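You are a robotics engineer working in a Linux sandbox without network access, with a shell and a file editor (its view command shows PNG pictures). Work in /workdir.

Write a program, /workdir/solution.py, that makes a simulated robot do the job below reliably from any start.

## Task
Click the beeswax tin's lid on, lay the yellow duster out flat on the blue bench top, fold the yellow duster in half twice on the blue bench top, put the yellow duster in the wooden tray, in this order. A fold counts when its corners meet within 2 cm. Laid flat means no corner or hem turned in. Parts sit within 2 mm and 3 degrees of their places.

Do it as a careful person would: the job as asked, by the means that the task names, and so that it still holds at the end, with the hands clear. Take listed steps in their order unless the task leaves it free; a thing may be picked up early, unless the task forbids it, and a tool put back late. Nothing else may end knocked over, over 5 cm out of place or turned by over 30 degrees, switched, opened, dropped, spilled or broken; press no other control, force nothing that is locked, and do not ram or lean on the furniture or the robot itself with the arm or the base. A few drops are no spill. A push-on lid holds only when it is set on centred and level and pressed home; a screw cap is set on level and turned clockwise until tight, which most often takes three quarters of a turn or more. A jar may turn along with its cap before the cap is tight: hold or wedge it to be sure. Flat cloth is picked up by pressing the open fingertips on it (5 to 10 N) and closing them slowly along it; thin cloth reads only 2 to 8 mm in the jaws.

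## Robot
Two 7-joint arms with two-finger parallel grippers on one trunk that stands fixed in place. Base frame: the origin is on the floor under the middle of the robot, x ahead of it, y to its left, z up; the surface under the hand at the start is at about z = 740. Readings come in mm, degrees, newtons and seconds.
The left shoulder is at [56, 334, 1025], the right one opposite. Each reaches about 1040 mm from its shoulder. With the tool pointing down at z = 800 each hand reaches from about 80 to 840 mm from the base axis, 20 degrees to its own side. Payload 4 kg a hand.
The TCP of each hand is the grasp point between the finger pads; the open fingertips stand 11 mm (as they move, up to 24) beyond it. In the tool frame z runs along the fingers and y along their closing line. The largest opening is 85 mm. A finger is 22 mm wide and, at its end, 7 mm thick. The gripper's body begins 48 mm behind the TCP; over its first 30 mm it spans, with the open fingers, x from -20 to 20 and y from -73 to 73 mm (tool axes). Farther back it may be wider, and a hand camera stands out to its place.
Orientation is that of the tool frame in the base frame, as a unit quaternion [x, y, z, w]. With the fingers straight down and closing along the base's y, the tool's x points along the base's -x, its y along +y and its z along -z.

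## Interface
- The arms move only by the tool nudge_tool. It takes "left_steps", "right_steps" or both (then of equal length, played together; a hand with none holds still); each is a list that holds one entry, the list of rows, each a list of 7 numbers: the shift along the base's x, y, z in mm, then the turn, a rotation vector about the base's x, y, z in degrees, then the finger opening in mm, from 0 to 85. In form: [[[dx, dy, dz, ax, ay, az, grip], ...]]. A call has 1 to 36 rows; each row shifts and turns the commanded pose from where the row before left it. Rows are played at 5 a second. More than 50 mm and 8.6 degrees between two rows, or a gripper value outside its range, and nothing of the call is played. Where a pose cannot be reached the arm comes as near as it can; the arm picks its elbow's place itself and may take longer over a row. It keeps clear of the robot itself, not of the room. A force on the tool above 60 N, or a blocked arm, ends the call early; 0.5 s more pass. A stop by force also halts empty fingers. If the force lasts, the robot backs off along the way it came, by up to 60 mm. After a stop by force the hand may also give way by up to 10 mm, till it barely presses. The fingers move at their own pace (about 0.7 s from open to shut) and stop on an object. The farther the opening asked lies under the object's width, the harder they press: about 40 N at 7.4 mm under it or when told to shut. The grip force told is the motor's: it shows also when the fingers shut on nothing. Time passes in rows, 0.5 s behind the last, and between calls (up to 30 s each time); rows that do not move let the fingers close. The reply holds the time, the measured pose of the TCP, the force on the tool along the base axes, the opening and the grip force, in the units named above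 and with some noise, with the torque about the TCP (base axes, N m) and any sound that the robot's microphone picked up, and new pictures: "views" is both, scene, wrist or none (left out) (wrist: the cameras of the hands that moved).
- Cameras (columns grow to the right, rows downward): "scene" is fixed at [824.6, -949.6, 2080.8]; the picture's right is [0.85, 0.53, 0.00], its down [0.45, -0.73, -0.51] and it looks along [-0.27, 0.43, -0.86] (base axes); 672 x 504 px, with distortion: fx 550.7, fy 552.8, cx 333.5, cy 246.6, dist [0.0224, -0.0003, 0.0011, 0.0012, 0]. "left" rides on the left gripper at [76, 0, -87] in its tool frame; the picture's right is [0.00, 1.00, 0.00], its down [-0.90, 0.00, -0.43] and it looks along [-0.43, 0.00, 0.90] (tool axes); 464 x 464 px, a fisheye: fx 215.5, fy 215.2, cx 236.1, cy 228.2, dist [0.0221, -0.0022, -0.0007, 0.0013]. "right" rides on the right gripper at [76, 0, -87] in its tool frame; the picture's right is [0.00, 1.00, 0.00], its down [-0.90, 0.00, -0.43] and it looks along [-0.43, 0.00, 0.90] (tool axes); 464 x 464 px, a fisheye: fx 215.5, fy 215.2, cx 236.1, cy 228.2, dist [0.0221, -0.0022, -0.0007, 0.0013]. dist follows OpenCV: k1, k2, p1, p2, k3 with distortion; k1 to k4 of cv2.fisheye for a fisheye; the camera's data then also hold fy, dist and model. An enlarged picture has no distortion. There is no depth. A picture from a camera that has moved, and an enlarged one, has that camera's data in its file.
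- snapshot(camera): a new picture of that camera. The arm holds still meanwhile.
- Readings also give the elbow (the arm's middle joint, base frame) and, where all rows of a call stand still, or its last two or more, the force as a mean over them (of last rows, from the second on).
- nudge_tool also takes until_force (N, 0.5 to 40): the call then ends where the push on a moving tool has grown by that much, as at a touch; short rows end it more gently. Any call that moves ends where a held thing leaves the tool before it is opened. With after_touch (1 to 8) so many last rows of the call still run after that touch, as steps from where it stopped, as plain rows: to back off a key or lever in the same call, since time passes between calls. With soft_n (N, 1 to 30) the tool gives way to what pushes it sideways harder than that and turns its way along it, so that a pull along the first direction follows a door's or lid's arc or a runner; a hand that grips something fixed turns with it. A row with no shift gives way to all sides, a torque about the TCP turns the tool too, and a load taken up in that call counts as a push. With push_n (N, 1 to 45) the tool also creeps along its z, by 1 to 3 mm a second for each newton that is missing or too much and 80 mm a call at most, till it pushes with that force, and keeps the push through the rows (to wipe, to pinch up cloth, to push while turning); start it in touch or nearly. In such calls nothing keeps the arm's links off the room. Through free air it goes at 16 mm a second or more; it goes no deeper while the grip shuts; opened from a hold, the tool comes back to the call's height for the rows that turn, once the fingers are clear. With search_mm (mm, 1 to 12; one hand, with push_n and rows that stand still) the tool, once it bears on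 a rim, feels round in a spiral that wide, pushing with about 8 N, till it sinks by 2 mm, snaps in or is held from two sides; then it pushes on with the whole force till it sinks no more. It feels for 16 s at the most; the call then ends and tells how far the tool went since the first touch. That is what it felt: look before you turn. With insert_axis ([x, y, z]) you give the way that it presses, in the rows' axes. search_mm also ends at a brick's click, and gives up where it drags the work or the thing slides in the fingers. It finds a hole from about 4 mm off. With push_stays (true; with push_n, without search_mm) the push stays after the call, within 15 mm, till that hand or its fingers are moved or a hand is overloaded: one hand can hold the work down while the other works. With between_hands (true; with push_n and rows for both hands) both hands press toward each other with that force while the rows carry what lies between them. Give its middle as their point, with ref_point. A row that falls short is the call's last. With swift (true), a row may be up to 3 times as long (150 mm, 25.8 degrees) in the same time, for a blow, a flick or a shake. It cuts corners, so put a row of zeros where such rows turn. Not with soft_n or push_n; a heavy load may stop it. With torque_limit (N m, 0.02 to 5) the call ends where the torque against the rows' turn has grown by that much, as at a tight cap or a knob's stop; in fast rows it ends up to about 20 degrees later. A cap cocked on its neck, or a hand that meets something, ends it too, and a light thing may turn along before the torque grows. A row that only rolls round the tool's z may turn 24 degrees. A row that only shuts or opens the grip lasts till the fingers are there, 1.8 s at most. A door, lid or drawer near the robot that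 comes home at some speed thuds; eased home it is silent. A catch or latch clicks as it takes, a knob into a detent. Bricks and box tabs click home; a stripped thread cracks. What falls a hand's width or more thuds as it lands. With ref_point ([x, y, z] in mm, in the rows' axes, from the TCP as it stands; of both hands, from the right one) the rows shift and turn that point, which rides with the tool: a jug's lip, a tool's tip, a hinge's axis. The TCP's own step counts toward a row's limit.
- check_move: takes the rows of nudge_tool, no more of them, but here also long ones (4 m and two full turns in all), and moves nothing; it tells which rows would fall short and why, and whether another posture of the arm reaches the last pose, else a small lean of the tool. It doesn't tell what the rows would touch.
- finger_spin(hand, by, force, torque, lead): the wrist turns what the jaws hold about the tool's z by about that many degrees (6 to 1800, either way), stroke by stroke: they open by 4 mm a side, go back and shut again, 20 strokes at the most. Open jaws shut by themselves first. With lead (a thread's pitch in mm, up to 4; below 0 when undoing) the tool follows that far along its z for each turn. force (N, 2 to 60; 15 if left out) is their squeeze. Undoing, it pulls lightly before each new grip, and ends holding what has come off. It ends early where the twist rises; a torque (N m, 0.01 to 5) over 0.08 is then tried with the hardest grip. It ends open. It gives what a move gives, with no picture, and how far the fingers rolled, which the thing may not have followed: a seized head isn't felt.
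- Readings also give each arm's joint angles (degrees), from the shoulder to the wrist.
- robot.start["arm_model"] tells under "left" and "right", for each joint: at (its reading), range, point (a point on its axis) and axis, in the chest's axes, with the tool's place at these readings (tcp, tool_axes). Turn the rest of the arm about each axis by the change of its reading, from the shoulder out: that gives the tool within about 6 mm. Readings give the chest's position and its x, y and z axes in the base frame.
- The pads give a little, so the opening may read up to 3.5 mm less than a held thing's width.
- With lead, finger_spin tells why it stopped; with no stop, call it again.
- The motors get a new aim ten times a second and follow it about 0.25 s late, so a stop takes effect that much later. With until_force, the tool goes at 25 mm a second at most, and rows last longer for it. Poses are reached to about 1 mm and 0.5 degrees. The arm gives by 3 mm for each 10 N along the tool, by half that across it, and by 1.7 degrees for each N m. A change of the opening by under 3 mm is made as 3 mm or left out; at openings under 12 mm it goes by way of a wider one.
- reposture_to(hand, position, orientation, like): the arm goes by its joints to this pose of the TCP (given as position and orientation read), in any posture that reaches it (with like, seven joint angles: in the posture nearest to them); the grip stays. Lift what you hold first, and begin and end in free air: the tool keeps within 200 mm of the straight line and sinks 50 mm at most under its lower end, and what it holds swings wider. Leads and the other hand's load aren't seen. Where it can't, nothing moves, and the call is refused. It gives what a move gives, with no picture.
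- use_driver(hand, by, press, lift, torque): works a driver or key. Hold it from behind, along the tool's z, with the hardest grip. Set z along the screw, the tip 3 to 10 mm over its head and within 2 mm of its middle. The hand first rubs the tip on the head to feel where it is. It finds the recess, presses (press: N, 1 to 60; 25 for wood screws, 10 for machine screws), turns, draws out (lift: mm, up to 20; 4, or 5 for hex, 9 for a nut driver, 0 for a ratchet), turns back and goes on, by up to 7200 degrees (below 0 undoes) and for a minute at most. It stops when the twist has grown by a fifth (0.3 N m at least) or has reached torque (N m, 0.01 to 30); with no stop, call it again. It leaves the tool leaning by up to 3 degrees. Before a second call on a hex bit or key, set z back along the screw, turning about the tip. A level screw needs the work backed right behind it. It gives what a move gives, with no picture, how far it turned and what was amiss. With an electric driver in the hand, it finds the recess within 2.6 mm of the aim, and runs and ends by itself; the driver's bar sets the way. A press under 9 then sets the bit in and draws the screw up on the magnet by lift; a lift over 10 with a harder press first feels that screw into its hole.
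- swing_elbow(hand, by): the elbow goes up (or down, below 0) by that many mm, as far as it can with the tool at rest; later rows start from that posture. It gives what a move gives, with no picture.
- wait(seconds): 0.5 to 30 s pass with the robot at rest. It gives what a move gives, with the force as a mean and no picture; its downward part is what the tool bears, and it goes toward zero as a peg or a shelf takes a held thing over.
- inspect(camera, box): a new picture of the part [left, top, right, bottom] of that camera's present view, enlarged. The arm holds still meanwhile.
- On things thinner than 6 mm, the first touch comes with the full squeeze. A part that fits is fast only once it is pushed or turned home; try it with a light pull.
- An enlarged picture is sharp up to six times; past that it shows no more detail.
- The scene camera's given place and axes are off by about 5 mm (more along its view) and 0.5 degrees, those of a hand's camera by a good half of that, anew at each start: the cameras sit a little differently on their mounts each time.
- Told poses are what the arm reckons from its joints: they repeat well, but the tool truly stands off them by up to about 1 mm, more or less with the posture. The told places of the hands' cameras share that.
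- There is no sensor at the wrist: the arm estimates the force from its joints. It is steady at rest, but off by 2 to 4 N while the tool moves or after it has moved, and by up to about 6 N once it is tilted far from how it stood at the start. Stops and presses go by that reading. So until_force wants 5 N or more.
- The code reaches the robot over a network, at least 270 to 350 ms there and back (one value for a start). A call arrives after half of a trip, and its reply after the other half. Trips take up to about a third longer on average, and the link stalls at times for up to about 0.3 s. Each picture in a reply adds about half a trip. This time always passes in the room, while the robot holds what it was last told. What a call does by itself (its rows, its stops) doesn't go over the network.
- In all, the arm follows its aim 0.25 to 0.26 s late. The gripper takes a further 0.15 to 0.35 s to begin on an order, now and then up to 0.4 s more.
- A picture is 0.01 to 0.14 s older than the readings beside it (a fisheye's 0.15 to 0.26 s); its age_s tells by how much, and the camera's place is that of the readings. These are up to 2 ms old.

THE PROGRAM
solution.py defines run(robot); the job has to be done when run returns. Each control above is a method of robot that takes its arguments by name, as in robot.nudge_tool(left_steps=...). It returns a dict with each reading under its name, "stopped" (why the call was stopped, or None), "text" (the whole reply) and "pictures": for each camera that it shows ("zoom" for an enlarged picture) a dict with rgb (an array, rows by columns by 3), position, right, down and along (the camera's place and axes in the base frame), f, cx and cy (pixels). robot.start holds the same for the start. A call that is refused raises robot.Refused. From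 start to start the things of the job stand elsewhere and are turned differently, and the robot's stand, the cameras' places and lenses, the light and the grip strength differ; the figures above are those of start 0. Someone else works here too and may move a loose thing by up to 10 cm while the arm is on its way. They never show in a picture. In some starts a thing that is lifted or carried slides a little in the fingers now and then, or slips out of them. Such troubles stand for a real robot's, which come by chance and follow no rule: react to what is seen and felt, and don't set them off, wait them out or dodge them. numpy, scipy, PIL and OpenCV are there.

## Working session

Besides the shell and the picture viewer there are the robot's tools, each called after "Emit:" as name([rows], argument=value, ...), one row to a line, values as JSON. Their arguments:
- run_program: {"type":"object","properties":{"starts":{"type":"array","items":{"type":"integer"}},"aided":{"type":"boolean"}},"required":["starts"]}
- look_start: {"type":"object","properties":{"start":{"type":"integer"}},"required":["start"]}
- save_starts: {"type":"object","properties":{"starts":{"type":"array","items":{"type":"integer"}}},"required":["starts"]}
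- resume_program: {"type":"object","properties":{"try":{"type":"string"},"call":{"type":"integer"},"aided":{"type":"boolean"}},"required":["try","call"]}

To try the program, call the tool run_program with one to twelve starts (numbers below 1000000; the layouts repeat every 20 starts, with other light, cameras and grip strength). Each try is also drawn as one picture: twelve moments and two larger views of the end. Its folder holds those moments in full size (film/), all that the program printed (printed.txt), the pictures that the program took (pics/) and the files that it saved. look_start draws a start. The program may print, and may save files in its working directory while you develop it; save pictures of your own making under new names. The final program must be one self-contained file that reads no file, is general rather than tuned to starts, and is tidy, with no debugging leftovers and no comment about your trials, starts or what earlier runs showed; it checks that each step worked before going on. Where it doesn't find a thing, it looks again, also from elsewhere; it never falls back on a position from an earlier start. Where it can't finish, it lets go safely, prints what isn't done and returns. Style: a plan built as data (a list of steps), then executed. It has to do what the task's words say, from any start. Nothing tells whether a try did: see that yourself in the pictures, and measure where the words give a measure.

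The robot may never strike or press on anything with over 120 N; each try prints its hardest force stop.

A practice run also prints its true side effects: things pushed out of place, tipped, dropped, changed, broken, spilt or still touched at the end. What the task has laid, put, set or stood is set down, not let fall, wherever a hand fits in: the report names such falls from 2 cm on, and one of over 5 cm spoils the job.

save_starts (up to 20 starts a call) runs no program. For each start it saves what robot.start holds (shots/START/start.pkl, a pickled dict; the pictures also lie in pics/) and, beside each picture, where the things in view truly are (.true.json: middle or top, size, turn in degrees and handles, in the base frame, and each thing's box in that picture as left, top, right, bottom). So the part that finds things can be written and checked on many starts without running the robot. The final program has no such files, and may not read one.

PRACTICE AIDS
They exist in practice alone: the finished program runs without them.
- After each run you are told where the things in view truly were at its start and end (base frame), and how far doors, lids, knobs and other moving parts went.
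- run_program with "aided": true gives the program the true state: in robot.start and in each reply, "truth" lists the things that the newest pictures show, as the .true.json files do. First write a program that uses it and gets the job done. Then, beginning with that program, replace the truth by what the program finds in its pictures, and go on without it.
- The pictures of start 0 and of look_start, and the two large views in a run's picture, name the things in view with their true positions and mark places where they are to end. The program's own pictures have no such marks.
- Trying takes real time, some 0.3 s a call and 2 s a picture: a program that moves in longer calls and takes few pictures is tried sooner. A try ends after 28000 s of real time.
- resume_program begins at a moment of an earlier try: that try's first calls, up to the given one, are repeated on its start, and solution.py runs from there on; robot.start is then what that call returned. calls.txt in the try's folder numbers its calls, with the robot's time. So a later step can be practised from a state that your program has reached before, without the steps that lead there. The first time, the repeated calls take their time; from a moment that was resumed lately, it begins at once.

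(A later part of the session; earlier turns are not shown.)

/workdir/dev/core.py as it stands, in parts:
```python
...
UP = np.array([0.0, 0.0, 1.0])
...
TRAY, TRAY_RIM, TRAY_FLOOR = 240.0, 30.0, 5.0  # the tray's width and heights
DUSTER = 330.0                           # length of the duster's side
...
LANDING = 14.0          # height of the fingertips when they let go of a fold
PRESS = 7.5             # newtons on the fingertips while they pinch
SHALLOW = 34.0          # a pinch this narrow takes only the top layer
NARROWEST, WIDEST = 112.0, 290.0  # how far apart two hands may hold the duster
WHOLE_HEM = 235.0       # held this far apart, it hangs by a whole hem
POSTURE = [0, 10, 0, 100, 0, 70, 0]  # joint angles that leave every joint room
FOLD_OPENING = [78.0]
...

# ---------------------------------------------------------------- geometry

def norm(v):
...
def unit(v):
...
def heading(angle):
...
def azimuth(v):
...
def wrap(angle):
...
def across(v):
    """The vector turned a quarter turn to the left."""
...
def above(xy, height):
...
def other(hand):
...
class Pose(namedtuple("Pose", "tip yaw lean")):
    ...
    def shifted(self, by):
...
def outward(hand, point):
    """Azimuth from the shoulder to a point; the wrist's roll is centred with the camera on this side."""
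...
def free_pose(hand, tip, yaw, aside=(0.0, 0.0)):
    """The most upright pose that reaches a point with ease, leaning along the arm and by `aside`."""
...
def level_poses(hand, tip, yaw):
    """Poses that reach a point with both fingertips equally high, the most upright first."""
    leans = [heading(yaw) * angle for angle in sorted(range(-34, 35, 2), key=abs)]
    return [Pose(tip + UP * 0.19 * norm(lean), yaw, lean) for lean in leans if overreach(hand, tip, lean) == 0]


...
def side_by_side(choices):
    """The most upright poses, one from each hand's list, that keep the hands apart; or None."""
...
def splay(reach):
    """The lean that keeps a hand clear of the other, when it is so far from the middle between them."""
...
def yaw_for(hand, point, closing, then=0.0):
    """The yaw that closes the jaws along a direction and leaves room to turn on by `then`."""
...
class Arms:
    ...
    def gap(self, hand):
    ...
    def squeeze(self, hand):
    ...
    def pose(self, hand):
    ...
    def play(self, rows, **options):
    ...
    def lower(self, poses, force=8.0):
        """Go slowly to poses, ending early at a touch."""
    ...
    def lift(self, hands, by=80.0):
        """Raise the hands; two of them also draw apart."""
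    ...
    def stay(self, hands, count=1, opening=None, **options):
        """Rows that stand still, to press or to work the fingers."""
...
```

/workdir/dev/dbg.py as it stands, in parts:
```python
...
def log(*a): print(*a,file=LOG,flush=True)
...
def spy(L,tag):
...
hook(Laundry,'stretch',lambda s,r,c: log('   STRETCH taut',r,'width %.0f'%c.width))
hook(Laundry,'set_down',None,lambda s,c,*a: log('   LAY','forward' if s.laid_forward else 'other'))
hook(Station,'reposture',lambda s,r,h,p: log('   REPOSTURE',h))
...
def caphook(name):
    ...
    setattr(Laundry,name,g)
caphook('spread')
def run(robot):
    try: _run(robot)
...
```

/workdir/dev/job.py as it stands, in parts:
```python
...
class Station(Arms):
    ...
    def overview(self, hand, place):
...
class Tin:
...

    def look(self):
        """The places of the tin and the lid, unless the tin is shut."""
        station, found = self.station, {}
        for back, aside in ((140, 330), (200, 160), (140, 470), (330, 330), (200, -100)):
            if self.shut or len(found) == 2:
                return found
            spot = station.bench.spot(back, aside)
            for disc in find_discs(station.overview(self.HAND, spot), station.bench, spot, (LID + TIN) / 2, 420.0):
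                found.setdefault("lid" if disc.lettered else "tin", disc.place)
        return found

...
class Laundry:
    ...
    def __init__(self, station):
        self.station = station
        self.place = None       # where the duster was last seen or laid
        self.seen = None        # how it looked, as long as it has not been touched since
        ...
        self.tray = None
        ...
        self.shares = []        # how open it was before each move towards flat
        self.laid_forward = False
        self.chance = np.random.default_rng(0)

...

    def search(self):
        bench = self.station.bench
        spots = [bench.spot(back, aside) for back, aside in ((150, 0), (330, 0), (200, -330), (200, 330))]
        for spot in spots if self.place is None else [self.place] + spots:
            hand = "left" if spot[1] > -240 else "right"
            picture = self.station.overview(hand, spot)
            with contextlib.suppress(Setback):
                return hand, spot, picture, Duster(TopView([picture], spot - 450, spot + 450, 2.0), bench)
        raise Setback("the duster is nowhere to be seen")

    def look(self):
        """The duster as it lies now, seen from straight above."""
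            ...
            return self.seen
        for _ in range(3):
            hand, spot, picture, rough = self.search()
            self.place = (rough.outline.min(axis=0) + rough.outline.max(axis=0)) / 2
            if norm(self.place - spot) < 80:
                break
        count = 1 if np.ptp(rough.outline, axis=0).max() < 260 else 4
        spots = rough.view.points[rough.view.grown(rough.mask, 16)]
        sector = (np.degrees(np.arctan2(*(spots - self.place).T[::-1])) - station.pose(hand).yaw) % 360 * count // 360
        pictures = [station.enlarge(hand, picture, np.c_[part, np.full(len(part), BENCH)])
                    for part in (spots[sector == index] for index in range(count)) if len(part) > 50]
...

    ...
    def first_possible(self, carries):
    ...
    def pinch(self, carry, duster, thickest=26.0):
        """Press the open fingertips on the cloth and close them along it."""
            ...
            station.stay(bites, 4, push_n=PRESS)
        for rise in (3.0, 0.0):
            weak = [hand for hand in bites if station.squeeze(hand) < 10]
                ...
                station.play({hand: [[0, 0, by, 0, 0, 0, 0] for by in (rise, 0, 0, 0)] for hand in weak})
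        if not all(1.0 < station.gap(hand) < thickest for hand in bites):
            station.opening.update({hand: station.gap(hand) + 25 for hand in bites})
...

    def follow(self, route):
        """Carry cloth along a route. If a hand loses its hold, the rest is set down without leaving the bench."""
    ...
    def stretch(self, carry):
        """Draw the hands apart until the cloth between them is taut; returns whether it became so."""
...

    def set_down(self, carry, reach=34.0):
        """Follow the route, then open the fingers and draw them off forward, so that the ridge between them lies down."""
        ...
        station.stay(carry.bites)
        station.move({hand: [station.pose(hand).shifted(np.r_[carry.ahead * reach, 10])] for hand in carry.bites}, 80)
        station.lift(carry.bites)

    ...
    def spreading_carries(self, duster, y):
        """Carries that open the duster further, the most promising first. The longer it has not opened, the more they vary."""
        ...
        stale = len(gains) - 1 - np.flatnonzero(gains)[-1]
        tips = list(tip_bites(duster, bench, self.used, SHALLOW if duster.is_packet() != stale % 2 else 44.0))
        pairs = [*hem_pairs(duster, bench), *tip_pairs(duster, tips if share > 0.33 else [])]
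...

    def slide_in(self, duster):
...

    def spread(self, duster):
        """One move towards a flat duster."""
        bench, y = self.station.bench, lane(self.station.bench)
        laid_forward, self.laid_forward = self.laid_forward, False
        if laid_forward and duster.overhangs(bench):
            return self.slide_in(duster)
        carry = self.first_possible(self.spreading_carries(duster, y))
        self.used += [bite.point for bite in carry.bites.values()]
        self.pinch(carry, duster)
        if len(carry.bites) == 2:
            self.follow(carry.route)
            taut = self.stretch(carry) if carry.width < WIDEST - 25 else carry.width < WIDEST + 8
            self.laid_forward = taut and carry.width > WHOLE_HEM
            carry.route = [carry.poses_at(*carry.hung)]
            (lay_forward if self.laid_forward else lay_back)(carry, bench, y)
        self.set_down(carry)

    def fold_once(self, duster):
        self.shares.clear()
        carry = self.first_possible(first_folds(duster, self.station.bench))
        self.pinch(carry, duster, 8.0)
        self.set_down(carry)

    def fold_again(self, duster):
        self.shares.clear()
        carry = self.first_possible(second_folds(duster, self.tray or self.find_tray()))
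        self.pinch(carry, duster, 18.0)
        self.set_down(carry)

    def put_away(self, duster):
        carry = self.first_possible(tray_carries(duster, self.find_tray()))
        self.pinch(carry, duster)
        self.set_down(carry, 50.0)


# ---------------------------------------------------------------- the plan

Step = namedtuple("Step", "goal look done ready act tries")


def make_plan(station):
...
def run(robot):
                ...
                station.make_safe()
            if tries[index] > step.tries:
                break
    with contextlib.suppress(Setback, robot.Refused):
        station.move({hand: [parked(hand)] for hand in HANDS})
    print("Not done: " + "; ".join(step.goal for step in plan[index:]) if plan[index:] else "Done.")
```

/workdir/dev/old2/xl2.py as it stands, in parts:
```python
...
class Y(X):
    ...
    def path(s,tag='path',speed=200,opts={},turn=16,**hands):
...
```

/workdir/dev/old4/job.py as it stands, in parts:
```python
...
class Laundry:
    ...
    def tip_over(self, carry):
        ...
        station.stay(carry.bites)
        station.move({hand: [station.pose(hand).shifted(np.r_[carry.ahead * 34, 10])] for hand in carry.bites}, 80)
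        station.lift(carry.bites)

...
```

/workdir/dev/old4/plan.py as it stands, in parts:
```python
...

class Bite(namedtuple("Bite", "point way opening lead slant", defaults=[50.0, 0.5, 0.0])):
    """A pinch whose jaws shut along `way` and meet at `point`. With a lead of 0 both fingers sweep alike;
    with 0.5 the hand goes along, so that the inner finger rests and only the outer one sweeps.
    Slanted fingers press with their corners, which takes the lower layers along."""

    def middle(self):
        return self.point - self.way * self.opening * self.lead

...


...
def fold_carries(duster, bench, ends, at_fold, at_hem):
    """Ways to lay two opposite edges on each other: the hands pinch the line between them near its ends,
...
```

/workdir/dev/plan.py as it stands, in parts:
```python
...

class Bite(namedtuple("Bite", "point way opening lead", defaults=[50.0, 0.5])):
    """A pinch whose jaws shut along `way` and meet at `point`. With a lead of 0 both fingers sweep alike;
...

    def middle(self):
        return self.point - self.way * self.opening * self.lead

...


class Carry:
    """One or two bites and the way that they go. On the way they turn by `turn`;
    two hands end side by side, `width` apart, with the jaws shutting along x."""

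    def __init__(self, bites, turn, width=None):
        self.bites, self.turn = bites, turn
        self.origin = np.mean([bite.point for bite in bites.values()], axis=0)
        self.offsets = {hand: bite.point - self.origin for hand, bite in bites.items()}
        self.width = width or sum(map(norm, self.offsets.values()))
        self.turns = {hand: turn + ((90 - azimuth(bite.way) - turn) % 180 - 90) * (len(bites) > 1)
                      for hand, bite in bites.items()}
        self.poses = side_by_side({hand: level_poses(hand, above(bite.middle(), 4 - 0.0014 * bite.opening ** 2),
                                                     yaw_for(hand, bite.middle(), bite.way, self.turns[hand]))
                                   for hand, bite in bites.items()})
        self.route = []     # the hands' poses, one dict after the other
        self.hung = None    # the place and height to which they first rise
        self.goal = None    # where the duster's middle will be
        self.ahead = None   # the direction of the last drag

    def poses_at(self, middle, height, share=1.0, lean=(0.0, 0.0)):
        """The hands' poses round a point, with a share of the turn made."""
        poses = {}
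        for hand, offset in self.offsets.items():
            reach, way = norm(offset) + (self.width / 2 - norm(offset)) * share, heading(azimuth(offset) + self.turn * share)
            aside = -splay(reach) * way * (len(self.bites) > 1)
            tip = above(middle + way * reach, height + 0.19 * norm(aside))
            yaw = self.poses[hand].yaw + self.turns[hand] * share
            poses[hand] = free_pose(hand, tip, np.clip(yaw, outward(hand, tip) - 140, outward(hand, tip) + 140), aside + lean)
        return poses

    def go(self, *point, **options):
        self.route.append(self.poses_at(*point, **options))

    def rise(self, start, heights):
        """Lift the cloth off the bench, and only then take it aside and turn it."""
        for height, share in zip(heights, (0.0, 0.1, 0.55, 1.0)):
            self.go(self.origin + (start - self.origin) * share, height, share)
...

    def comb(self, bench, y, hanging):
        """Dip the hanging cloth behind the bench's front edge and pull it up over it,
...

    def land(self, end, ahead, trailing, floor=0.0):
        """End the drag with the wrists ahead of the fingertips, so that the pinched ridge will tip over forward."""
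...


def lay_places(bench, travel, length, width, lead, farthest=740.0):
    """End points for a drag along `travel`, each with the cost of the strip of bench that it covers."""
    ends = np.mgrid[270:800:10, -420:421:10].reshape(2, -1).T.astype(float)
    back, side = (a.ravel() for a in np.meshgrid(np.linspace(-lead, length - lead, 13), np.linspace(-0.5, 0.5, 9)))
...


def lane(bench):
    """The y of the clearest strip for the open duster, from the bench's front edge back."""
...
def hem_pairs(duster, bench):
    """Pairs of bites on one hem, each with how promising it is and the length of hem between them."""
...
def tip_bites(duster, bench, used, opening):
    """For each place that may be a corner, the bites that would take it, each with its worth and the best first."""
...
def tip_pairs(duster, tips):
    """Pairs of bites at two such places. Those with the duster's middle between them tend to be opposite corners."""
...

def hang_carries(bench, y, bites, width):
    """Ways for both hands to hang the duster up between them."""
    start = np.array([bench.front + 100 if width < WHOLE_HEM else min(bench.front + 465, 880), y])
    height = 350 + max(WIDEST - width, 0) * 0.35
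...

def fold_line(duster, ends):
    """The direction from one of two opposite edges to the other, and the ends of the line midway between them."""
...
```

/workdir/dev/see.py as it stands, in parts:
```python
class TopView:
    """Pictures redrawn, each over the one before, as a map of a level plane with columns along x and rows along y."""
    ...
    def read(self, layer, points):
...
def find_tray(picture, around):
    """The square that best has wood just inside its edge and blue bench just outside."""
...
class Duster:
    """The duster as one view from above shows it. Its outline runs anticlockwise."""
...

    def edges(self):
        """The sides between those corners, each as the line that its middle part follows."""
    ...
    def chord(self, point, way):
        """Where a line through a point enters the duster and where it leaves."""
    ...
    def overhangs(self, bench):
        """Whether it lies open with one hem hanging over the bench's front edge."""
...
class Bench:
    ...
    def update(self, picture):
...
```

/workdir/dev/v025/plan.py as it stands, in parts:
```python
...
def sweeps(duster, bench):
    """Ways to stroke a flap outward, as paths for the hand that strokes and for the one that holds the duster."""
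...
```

View /workdir/dev/s.png

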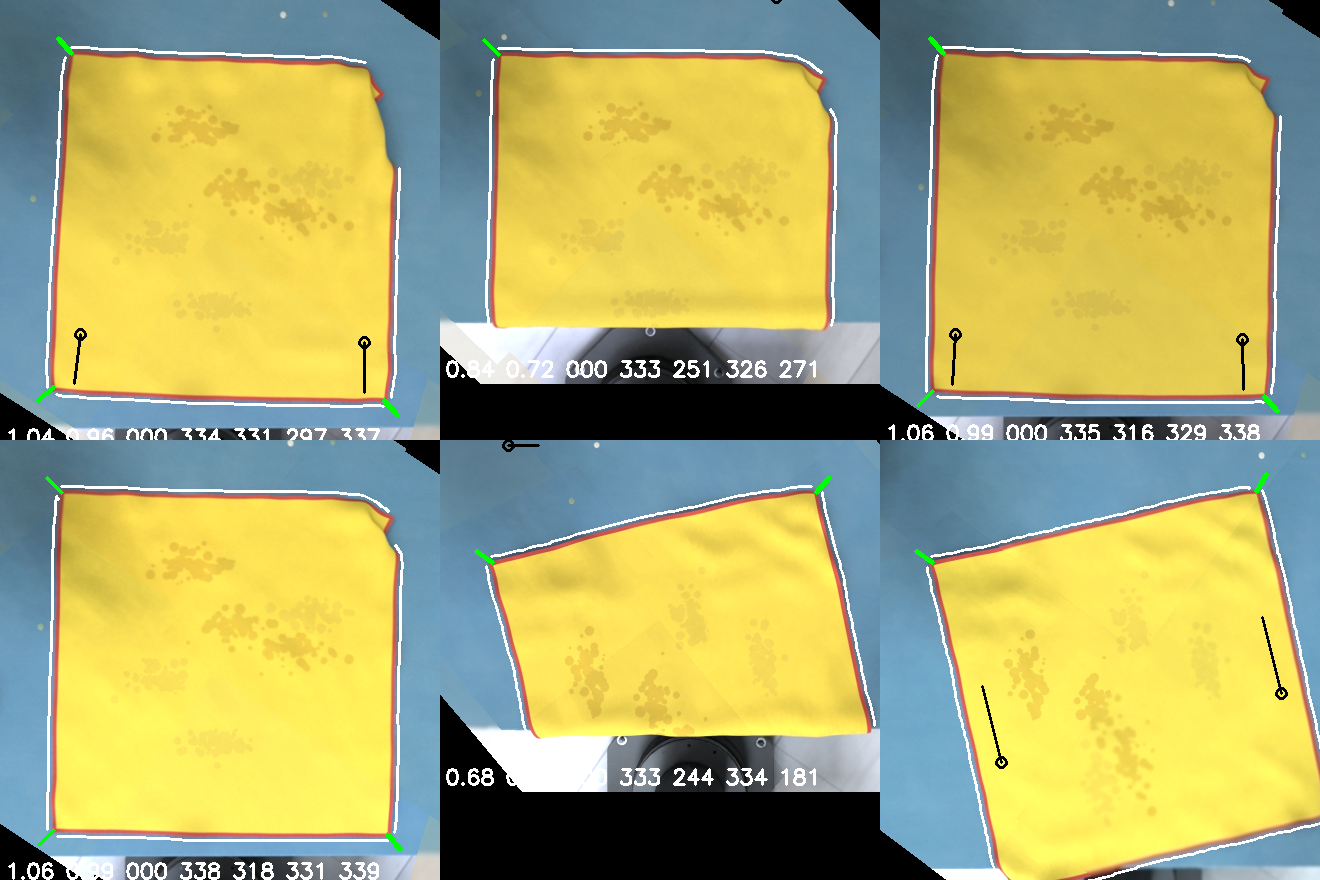

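```bash
cd /workdir/dev; mkdir -p old5; cp core.py see.py plan.py job.py dbg.py big.py old5/
python3 - <<'E'
import re
def sub(f,a,b):
    s=open(f).read(); assert s.count(a)==1,(f,a,s.count(a)); open(f,'w').write(s.replace(a,b))
def between(f,a,b,new):
    s=open(f).read(); i=s.index(a); j=s.index(b,i) if b else len(s); open(f,'w').write(s[:i]+new+s[j:])
sub('core.py','SHALLOW = 34.0 ','SHALLOW = 40.0 ')
sub('core.py','''# ---------------------------------------------------------------- geometry
''','''class Lost(Exception):
    """A thing cannot be found from anywhere, so that further tries would be of no use."""


# ---------------------------------------------------------------- geometry
''')
sub('core.py','sorted(range(-34, 35, 2), key=abs)','sorted(range(-42, 43, 2), key=abs)')
between('plan.py','class Bite','    def middle','''class Bite(namedtuple("Bite", "point way opening lead slant", defaults=[50.0, 0.5, 0.0])):
    """A pinch whose jaws shut along `way` and meet at `point`. With a lead of 0 both fingers sweep alike;
    with 0.5 the hand goes along, so that the inner finger rests and only the outer one sweeps.
    Fingers that slant in towards the other hand press with their corners, which takes a lower layer along."""

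''')
between('plan.py','class Carry','    def go(','''class Carry:
    """One or two bites and the way that they go. On the way they turn by `turn`. Two hands end side by side,
    with the jaws shutting along x: `width` apart, or else just as they began."""

    def __init__(self, bites, turn, width=None):
        self.bites, self.turn, self.width = bites, turn, width
        self.origin = np.mean([bite.point for bite in bites.values()], axis=0)
        self.offsets = {hand: bite.point - self.origin for hand, bite in bites.items()}
        self.turns = {hand: turn + ((90 - azimuth(bite.way) - turn) % 180 - 90) * (len(bites) > 1)
                      for hand, bite in bites.items()}
        self.poses = side_by_side({hand: self.first_poses(hand) for hand in bites})
        self.route = []     # the hands' poses, one dict after the other
        self.hung = None    # the place and height to which they first rise
        self.goal = None    # where the duster's middle will be
        self.ahead = None   # the direction of the last drag

    def first_poses(self, hand):
        bite = self.bites[hand]
        poses = level_poses(hand, above(bite.middle(), 4 - 0.0014 * bite.opening ** 2),
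                            yaw_for(hand, bite.middle(), bite.way, self.turns[hand]))
        return [pose for pose in poses if not bite.slant or -pose.lean @ unit(self.offsets[hand]) > bite.slant - 1]

    def poses_at(self, middle, height, share=1.0, lean=(0.0, 0.0)):
        """The hands' poses round a point, with a share of the turn made."""
        poses = {}
        for hand, offset in self.offsets.items():
            reach, way, slant = norm(offset), heading(azimuth(offset) + self.turn * share), self.bites[hand].slant
            if self.width:
                reach += (self.width / 2 - reach) * share
                slant = splay(reach)
            tip = above(middle + way * reach, height + 0.19 * slant)
            yaw = np.clip(self.poses[hand].yaw + self.turns[hand] * share, outward(hand, tip) - 140, outward(hand, tip) + 140)
            poses[hand] = free_pose(hand, tip, yaw, lean - slant * way)
        return poses

''')
between('plan.py','    def land(','\n\ndef lay_places','''    def land(self, end, ahead, trailing):
        """End the drag with the wrists ahead of the fingertips, so that the pinched ridge will tip over forward."""
        self.ahead, self.goal = ahead, end - ahead * trailing
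        self.go(end - ahead * 20, 32, lean=ahead * -18.0)
        self.go(end, LANDING, lean=ahead * -22.0)
        return self
''')
between('plan.py','def fold_line',None,'''def fold_carries(duster, bench, ends, opening, grips, goal):
    """Ways to lay two opposite edges on each other: both hands pinch the line midway between them near its ends,
    hang both halves from it and draw them down one on the other. `grips` holds the inset and the slant
    for an end that is a fold and for one that is a hem."""
    way = unit(ends[0].inward - ends[1].inward)
    bites = []
    for end, inward in zip(duster.chord((ends[0].middle + ends[1].middle) / 2, across(way)), (across(way), -across(way))):
        inset, slant = grips[int(duster.hemmed[norm(duster.outline - end) < 40].mean() > 0.5)]
        bites.append(Bite(end + inward * inset, way, opening, 0.0, slant))
    hanging = DUSTER / 2 + 9 - opening / 2
    for left, right in sorted((bites, bites[::-1]), key=lambda pair: (pair[1].point - pair[0].point) @ [-0.3, 1.0]):
        carry = Carry({"left": left, "right": right}, wrap(90 - azimuth(left.point - right.point)))
        if abs(carry.turn) < 125 and carry.poses:
            carry.rise(np.array([bench.front + 80, goal[1]]), (100, hanging + 40, hanging + 45, hanging + 45))
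            carry.comb(bench, goal[1], hanging)
            yield carry.land(goal + [hanging - 92, 0], heading(0), hanging - 92)


def first_folds(duster, bench):
    edges, goal = duster.edges(), np.array([max(bench.front + 145, 440), lane(bench)])
    for ends in sorted((edges[0::2], edges[1::2]), key=lambda ends: -abs(ends[0].inward[0])):
        yield from fold_carries(duster, bench, ends, 50.0, [(24, 0), (24, 0)], goal)


def second_folds(duster, bench):
    edges, goal = duster.edges(), np.array([bench.front + 140, lane(bench) + 40])
    ends = min(edges[0::2], edges[1::2], key=lambda ends: ends[0].length + ends[1].length)
    yield from fold_carries(duster, bench, ends, FOLD_OPENING[0], [(23, 0), (40, 30)], goal)


def tray_carries(duster, tray):
    """The right hand pinches a pleat in the middle of the last fold, which holds all four layers,
    and tows the duster round and in over the tray's rim."""
    way = heading(tray.yaw - 90)
    fold = min(duster.edges(), key=lambda edge: edge.hemmed + edge.inward[0])
    bite = Bite(fold.middle + fold.inward * 20, across(fold.inward), 50.0, 0.0)
    carry = Carry({"right": bite}, wrap(azimuth(way) - azimuth(-fold.inward)))
    if carry.poses:
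        gate = tray.centre - way * (TRAY / 2 + 45)
        for part, height, share in ((0.0, 25, 0.0), (0.35, 28, 0.55), (0.7, 45, 0.85), (1.0, 85, 1.0)):
            carry.go(bite.point + (gate - bite.point) * part, height, share)
        for along, height in ((-80, 85), (0, 42), (68, TRAY_FLOOR + 12)):
            carry.go(tray.centre + way * along, height)
        carry.goal = tray.centre
        yield carry
''')
# job
sub('job.py','        self.laid_forward = False\n        self.chance','        self.last_move = None\n        self.chance')
between('job.py','    def search(self)','    def look(self):\n        """The duster as','''    def search(self):
        bench = self.station.bench
        spots = [bench.spot(back, aside) for back, aside in ((150, 0), (330, 0), (200, -330), (200, 330), (40, 0))]
        for spot in spots if self.place is None else [self.place] + spots:
            hand = "left" if spot[1] > -240 else "right"
            picture = self.station.overview(hand, spot)
            with contextlib.suppress(Setback):
                return hand, spot, picture, Duster(TopView([picture], spot - 450, spot + 450, 2.0), bench)
        raise Lost("the duster is nowhere to be seen")

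''')
sub('job.py','    def set_down(self, carry, reach=34.0):','    def set_down(self, carry):')
sub('job.py','carry.ahead * reach','carry.ahead * 34')
between('job.py','        tips = list(tip_bites','        flip = ','''        tips = list(tip_bites(duster, bench, self.used, SHALLOW if stale % 2 else 46.0))
        pairs = []
        for promise, bites, width in [*hem_pairs(duster, bench), *tip_pairs(duster, tips)] if share > 0.33 else []:
            if self.last_move == "slide" and min(norm(bite.point - duster.worst_corner()) for bite in bites) < 120:
                promise += 220 * (width > WHOLE_HEM)
            pairs.append((promise + 12 * min(stale, 4) * self.chance.normal(), bites, width))
        for promise, bites, width in sorted(pairs, key=lambda pair: -pair[0])[:7]:
            if promise > 110 + 15 * (stale % 4) * (share < 0.75):
                yield from hang_carries(bench, y, bites, width, share > NEARLY_OPEN)
''')
between('job.py','    def spread(self, duster)','\n\n# ---------------------------------------------------------------- the plan','''    def spread(self, duster):
        """One move towards a flat duster."""
        bench, y = self.station.bench, lane(self.station.bench)
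        if self.last_move == "forward" and duster.overhangs(bench):
            self.last_move = "slide"
            return self.slide_in(duster)
        carry = self.first_possible(self.spreading_carries(duster, y))
        self.used += [bite.point for bite in carry.bites.values()]
        self.last_move = None
        self.pinch(carry, duster)
        if len(carry.bites) == 2:
            self.follow(carry.route)
            taut = self.stretch(carry) if carry.width < WIDEST - 25 else carry.width < WIDEST + 8
            carry.route = [carry.poses_at(*carry.hung)]
            if taut and carry.width > WHOLE_HEM and duster.area > NEARLY_OPEN * DUSTER ** 2:
                self.last_move = "forward"
            (lay_forward if self.last_move else lay_back)(carry, bench, y)
        self.set_down(carry)

    def fold(self, duster, carries, thickest):
        self.shares.clear()
        self.last_move = None
        carry = self.first_possible(carries(duster, self.station.bench))
        self.pinch(carry, duster, thickest)
        self.set_down(carry)

    def fold_once(self, duster):
        self.fold(duster, first_folds, 8.0)

    def fold_again(self, duster):
        self.fold(duster, second_folds, 18.0)

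    def put_away(self, duster):
        """Tow the duster into the tray, and smooth out the pleat by opening the fingers on it."""
        station = self.station
        carry = self.first_possible(tray_carries(duster, self.find_tray()))
        self.pinch(carry, duster)
        self.place = carry.goal
        self.follow(carry.route)
        station.lower({hand: pose.shifted(UP * -16) for hand, pose in carry.route[-1].items()}, 5.0)
        station.stay(carry.bites, 2, 54.0, push_n=4)
        station.lift(carry.bites)
''')
between('job.py','        for rise in (3.0, 0.0):','        if not all(1.0','''        for _ in range(3):
            station.play({hand: [[0, 0, by, 0, 0, 0, 0] for by in (3 * (station.height(hand) < 12), 0, 0)] for hand in bites})
            weak = [hand for hand in bites if station.squeeze(hand) < 10]
            if not weak:
                break
            station.opening.update({hand: max(station.gap(hand) + 0.5, 4.0) for hand in weak})
            station.stay(weak)
            station.opening.update(dict.fromkeys(weak, 0.0))
''')
sub('job.py','''            if tries[index] > step.tries:
                break
''','''            if tries[index] > step.tries:
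                break
        except Lost as trouble:
            print(f"{step.goal}: {trouble}")
            break
''')
sub('plan.py','def hang_carries(bench, y, bites, width):','def hang_carries(bench, y, bites, width, nearly_open):')
sub('plan.py','bench.front + 100 if width < WHOLE_HEM else min(bench.front + 465, 880)','min(bench.front + 465, 880) if nearly_open and width > WHOLE_HEM else bench.front + 100')
sub('core.py','POSTURE =','NEARLY_OPEN = 0.68      # covering this share of its full area, it may be laid towards the front edge\nPOSTURE =')
sub('see.py','''    def edges(self):''','''    def worst_corner(self):
        """The corner of that rectangle which the outline fills least."""
        box = cv2.boxPoints(cv2.minAreaRect(self.outline.astype(np.float32)))
        return max(box, key=lambda corner: norm(self.outline - corner).min())

    def edges(self):''')
sub('dbg.py',"'forward' if s.laid_forward else 'other'","s.last_move")
sub('dbg.py',"caphook('spread')","caphook('spread')\nhook(Laundry,'put_away',lambda s,r,D: spy(s,'end'))")
E
sed -n '/def pinch/,/def follow/p' job.py
```

```text
    def pinch(self, carry, duster, thickest=26.0):
        """Press the open fingertips on the cloth and close them along it."""
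        station, bites = self.station, carry.bites
        self.press_on(carry, duster)
        station.opening.update(dict.fromkeys(bites, 0.0))
        station.play({hand: [[*(bite.way * bite.opening * bite.lead * share), 0.1 * sway, 0, 0, 0, 0]
                             for share, sway in ((0.35, 1), (0.35, -1), (0.2, 1), (0.08, -1), (0.02, 1), (0, -1))]
                      for hand, bite in bites.items()}, push_n=PRESS)
        if max(station.gap(hand) for hand in bites) > 20:
            station.stay(bites, 4, push_n=PRESS)
        for _ in range(3):
            station.play({hand: [[0, 0, by, 0, 0, 0, 0] for by in (3 * (station.height(hand) < 12), 0, 0)] for hand in bites})
            weak = [hand for hand in bites if station.squeeze(hand) < 10]
            if not weak:
                break
            station.opening.update({hand: max(station.gap(hand) + 0.5, 4.0) for hand in weak})
            station.stay(weak)
            station.opening.update(dict.fromkeys(weak, 0.0))
        if not all(1.0 < station.gap(hand) < thickest for hand in bites):
            station.opening.update({hand: station.gap(hand) + 25 for hand in bites})
            station.stay(bites)
            raise Setback("the pinch did not take the cloth well")

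    def follow(self, route):
```

```bash
cd /workdir/dev; cat > ed.py <<'E'
def sub(f,a,b):
    s=open(f).read(); assert s.count(a)==1,(f,a,s.count(a)); open(f,'w').write(s.replace(a,b))
def between(f,a,b,new):
    s=open(f).read(); i=s.index(a); j=s.index(b,i) if b else len(s); open(f,'w').write(s[:i]+new+s[j:])
E
python3 - <<'E'
from ed import *
between('job.py','        for _ in range(3):\n            station.play({hand: [[0, 0, by','        if not all(1.0','''        for rise in (3.0, 0.0):
            weak = [hand for hand in bites if station.squeeze(hand) < 10]
            if weak:
                station.opening.update({hand: max(station.gap(hand) + 0.5, 4.0) for hand in weak})
                station.stay(weak)
                station.opening.update(dict.fromkeys(weak, 0.0))
            if weak or rise:
                station.play({hand: [[0, 0, by, 0, 0, 0, 0] for by in (rise, 0, 0, 0)] for hand in bites})
''')
sub('job.py','        self.last_move = None\n        self.chance','        self.slid_in = False    # whether the last move slid it in from over the front edge\n        self.chance')
sub('job.py','if self.last_move == "slide" and min','if self.slid_in and min')
between('job.py','        if self.last_move == "forward"','    def fold(self','''        if duster.overhangs(bench) and not self.slid_in:
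            return self.slide_in(duster)
        carry = self.first_possible(self.spreading_carries(duster, y))
        self.used += [bite.point for bite in carry.bites.values()]
        self.slid_in = False
        self.pinch(carry, duster)
        if len(carry.bites) == 2:
            self.follow(carry.route)
            taut = self.stretch(carry) if carry.width < WIDEST - 25 else carry.width < WIDEST + 8
            square = taut and carry.width > WHOLE_HEM and duster.area > NEARLY_OPEN * DUSTER ** 2
            carry.route = [carry.poses_at(*carry.hung)]
            (lay_forward if square else lay_back)(carry, bench, y)
        self.set_down(carry)

''')
sub('job.py','        self.shares.clear()\n        self.last_move = None\n','        self.shares, self.slid_in = [], False\n')
sub('job.py','        self.place = carry.goal\n        paths =','        self.place, self.slid_in = carry.goal, True\n        paths =')
sub('dbg.py',"log('   LAY',s.last_move)","log('   LAY','forward' if c.ahead[0]<-.99 and len(c.bites)==2 else 'other')")
open('big.py','w').write('''CAP[0]=400
_mp=make_plan
def make_plan(st):
    p=_mp(st); L=p[2].look.__self__; n=[int(abs(st.robot.start['right_position'][0])*10)]
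    def second(D):
        n[0]+=1; FOLD_OPENING[0]=[78.,50.][n[0]%2]; log('   VARIANT',int(FOLD_OPENING[0])); L.fold_again(D)
    p[2]=p[2]._replace(tries=99)
    p[4]=p[4]._replace(act=second)
    p[5]=p[5]._replace(tries=2)
    return p[:1]+p[2:]
''')
E
./mk.sh core.py see.py plan.py job.py; sed -i "s/go('042_start2:6','spread').*/go('043_start13:15','spread'); go('043_start0:6','fold_once'); go('043_start0:7','fold_again'); go('043_start19:12','fold_again'); go('043_start1:8','fold_again'); go('042_start1:20','put_away'); go('042_start13:15','put_away')/" mock.py; python3 mock.py
```

```text
== 043_start13:15 spread 430.0 [ 575. -466.]
  time 27.200000000000003
   left [470.  98. 740.] y1 l[0. 0.] o0 right [762.  90. 746.] y-6 l[28. -3.] o0
   left [ 880.  107. 1090.] y-90 l[ 40. -11.] o0 right [ 880. -187. 1090.] y-90 l[39.  7.] o0
   left [ 880.  107. 1075.] y-90 l[ 40. -11.] o0 right [ 880. -187. 1075.] y-90 l[37.  7.] o0
   left [ 700.  107. 1000.] y-90 l[ 8. -3.] o0 right [ 700. -187. 1000.] y-90 l[4. 1.] o0
   left [475. 107. 800.] y-90 l[-18.   0.] o0 right [ 475. -187.  800.] y-90 l[-18.   0.] o0
   left [415. 107. 754.] y-90 l[-18.   0.] o0 right [ 415. -187.  754.] y-90 l[-18.   0.] o0
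== 043_start0:6 fold_once 234.0 [ 391. -471.]
  time 22.8
   left [423.   2. 740.] y-91 l[-0. -0.] o0 right [ 418. -285.  740.] y89 l[0. 0.] o0
   left [423.   2. 840.] y-91 l[0. 0.] o0 right [ 418. -285.  840.] y89 l[0. 0.] o0
   left [412.   1. 929.] y-91 l[0. 0.] o0 right [ 408. -286.  929.] y89 l[0. 0.] o0
   left [363.  -3. 934.] y-90 l[0. 0.] o0 right [ 361. -290.  934.] y90 l[0. 0.] o0
   left [314.  -6. 934.] y-90 l[0. 0.] o0 right [ 314. -294.  934.] y90 l[0. 0.] o0
   left [202.  -6. 929.] y-90 l[-18.   0.] o0 right [ 202. -294.  929.] y90 l[-18.   0.] o0
   left [202.  -6. 795.] y-90 l[-18.   0.] o0 right [ 202. -294.  795.] y90 l[-21.  -1.] o0
   left [256.  -6. 788.] y-90 l[-18.   0.] o0 right [ 256. -294.  788.] y90 l[-18.   0.] o0
   left [477.  -6. 772.] y-90 l[-18.  -0.] o0 right [ 477. -294.  772.] y90 l[-18.   0.] o0
   left [497.  -6. 754.] y-90 l[-22.  -0.] o0 right [ 497. -294.  754.] y90 l[-22.   0.] o0
== 043_start0:7 fold_again 234.0 [ 391. -471.]
  time 23.6
   left [ 327. -150.  741.] y1 l[30.  0.] o0 right [ 431. -149.  735.] y1 l[0. 0.] o0
   left [ 327. -150.  846.] y1 l[30.  0.] o0 right [ 431. -149.  840.] y1 l[0. 0.] o0
   left [ 321. -138.  921.] y-9 l[30. -4.] o0 right [ 424. -153.  915.] y-9 l[0. 0.] o0
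   left [309. -88. 926.] y-49 l[ 20. -23.] o0 right [ 377. -167.  920.] y-49 l[0. 0.] o0
   left [314. -58. 926.] y-90 l[  0. -30.] o0 right [ 314. -162.  920.] y-90 l[0. 0.] o0
   left [202. -58. 921.] y-90 l[-18. -30.] o0 right [ 202. -162.  915.] y-90 l[-18.   0.] o0
   left [202. -58. 801.] y-90 l[-18. -30.] o0 right [ 202. -162.  795.] y-90 l[-18.   0.] o0
   left [256. -58. 794.] y-90 l[-18. -30.] o0 right [ 256. -162.  788.] y-90 l[-18.   0.] o0
   left [397. -58. 778.] y-90 l[-18. -30.] o0 right [ 397. -162.  772.] y-90 l[-18.   0.] o0
   left [417. -58. 760.] y-90 l[-22. -30.] o0 right [ 417. -162.  754.] y-90 l[-22.   0.] o0
== 043_start19:12 fold_again 426.0 [ 587. -475.]
  time 23.400000000000002
   left [ 513. -114.  741.] y-0 l[30. -0.] o0 right [ 619. -114.  735.] y-0 l[ 0. -0.] o0
   left [ 513. -114.  846.] y-0 l[30. -0.] o0 right [ 619. -114.  840.] y-0 l[0. 0.] o0
   left [ 507. -101.  921.] y-9 l[30. -5.] o0 right [ 612. -118.  915.] y-9 l[0. 0.] o0
   left [498. -49. 926.] y-50 l[ 19. -23.] o0 right [ 567. -130.  920.] y-50 l[0. 0.] o0
   left [506. -17. 926.] y-90 l[ -0. -30.] o0 right [ 506. -123.  920.] y-90 l[0. 0.] o0
   left [394. -17. 921.] y-90 l[-18. -30.] o0 right [ 394. -123.  915.] y-90 l[-18.   0.] o0
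   left [394. -17. 801.] y-90 l[-18. -30.] o0 right [ 394. -123.  795.] y-90 l[-18.   0.] o0
   left [448. -17. 794.] y-90 l[-18. -30.] o0 right [ 448. -123.  788.] y-90 l[-18.   0.] o0
   left [589. -17. 778.] y-90 l[-18. -30.] o0 right [ 589. -123.  772.] y-90 l[-18.   0.] o0
   left [609. -17. 760.] y-90 l[-22. -30.] o0 right [ 609. -123.  754.] y-90 l[-21.   0.] o0
== 043_start1:8 fold_again 330.0 [ 483. -326.]
  time 23.200000000000003
   left [418.  29. 741.] y-0 l[30. -0.] o0 right [523.  29. 735.] y-0 l[ 0. -0.] o0
   left [418.  29. 846.] y-0 l[30. -0.] o0 right [523.  29. 840.] y-0 l[0. 0.] o0
   left [413.  42. 921.] y-9 l[30. -5.] o0 right [516.  25. 915.] y-9 l[0. 0.] o0
   left [403.  92. 926.] y-50 l[ 19. -23.] o0 right [471.  12. 920.] y-50 l[0. 0.] o0
   left [410. 122. 926.] y-90 l[ -0. -30.] o0 right [410.  18. 920.] y-90 l[0. 0.] o0
   left [298. 122. 921.] y-90 l[-18. -30.] o0 right [298.  18. 915.] y-84 l[-18.   0.] o0
   left [298. 122. 801.] y-90 l[-18. -30.] o0 right [298.  18. 795.] y-84 l[-18.   0.] o0
   left [352. 122. 794.] y-90 l[-18. -30.] o0 right [352.  18. 788.] y-90 l[-18.   0.] o0
   left [493. 122. 778.] y-90 l[-18. -30.] o0 right [493.  18. 772.] y-90 l[-18.   0.] o0
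   left [513. 122. 760.] y-90 l[-22. -30.] o0 right [513.  18. 754.] y-90 l[-22.   0.] o0
== 042_start1:20 put_away 330.0 [ 483. -326.]
  time 21.200000000000003
   right [524. -67. 740.] y5 l[0. 0.] o0
   right [524. -67. 765.] y5 l[0. 0.] o0
   right [ 515. -100.  768.] y-50 l[0. 0.] o0
   right [ 505. -133.  785.] y-80 l[0. 0.] o0
   right [ 497. -162.  825.] y-95 l[0. 0.] o0
   right [ 490. -246.  825.] y-95 l[0. 0.] o0
   right [ 483. -326.  782.] y-95 l[0. 0.] o0
   right [ 477. -394.  757.] y-95 l[0. 0.] o0
== 042_start13:15 put_away 430.0 [ 575. -466.]
  time 21.6
   right [625. -59. 740.] y2 l[0. 0.] o0
   right [625. -59. 765.] y2 l[0. 0.] o0
   right [ 605. -144.  768.] y-47 l[0. 0.] o0
   right [ 584. -229.  785.] y-74 l[0. 0.] o0
   right [ 566. -301.  825.] y-87 l[0. 0.] o0
   right [ 571. -386.  825.] y-87 l[0. 0.] o0
   right [ 575. -466.  782.] y-87 l[0. 0.] o0
   right [ 579. -534.  757.] y-87 l[0. 0.] o0
```

```bash
cd /workdir/dev; python3 - <<'E'
from ed import *
sub('plan.py','np.array([bench.front + 140, lane(bench) + 40])','np.array([bench.front + 140, min(lane(bench) + 40, 30)])')
E
./mk.sh core.py see.py plan.py job.py; python3 mock.py >/dev/null && ./mk.sh core.py see.py plan.py job.py draw.py dbg.py big.py && python3 -c "import sys; sys.path.insert(0,'/workdir'); import solution"
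```

```text
(no output)
```

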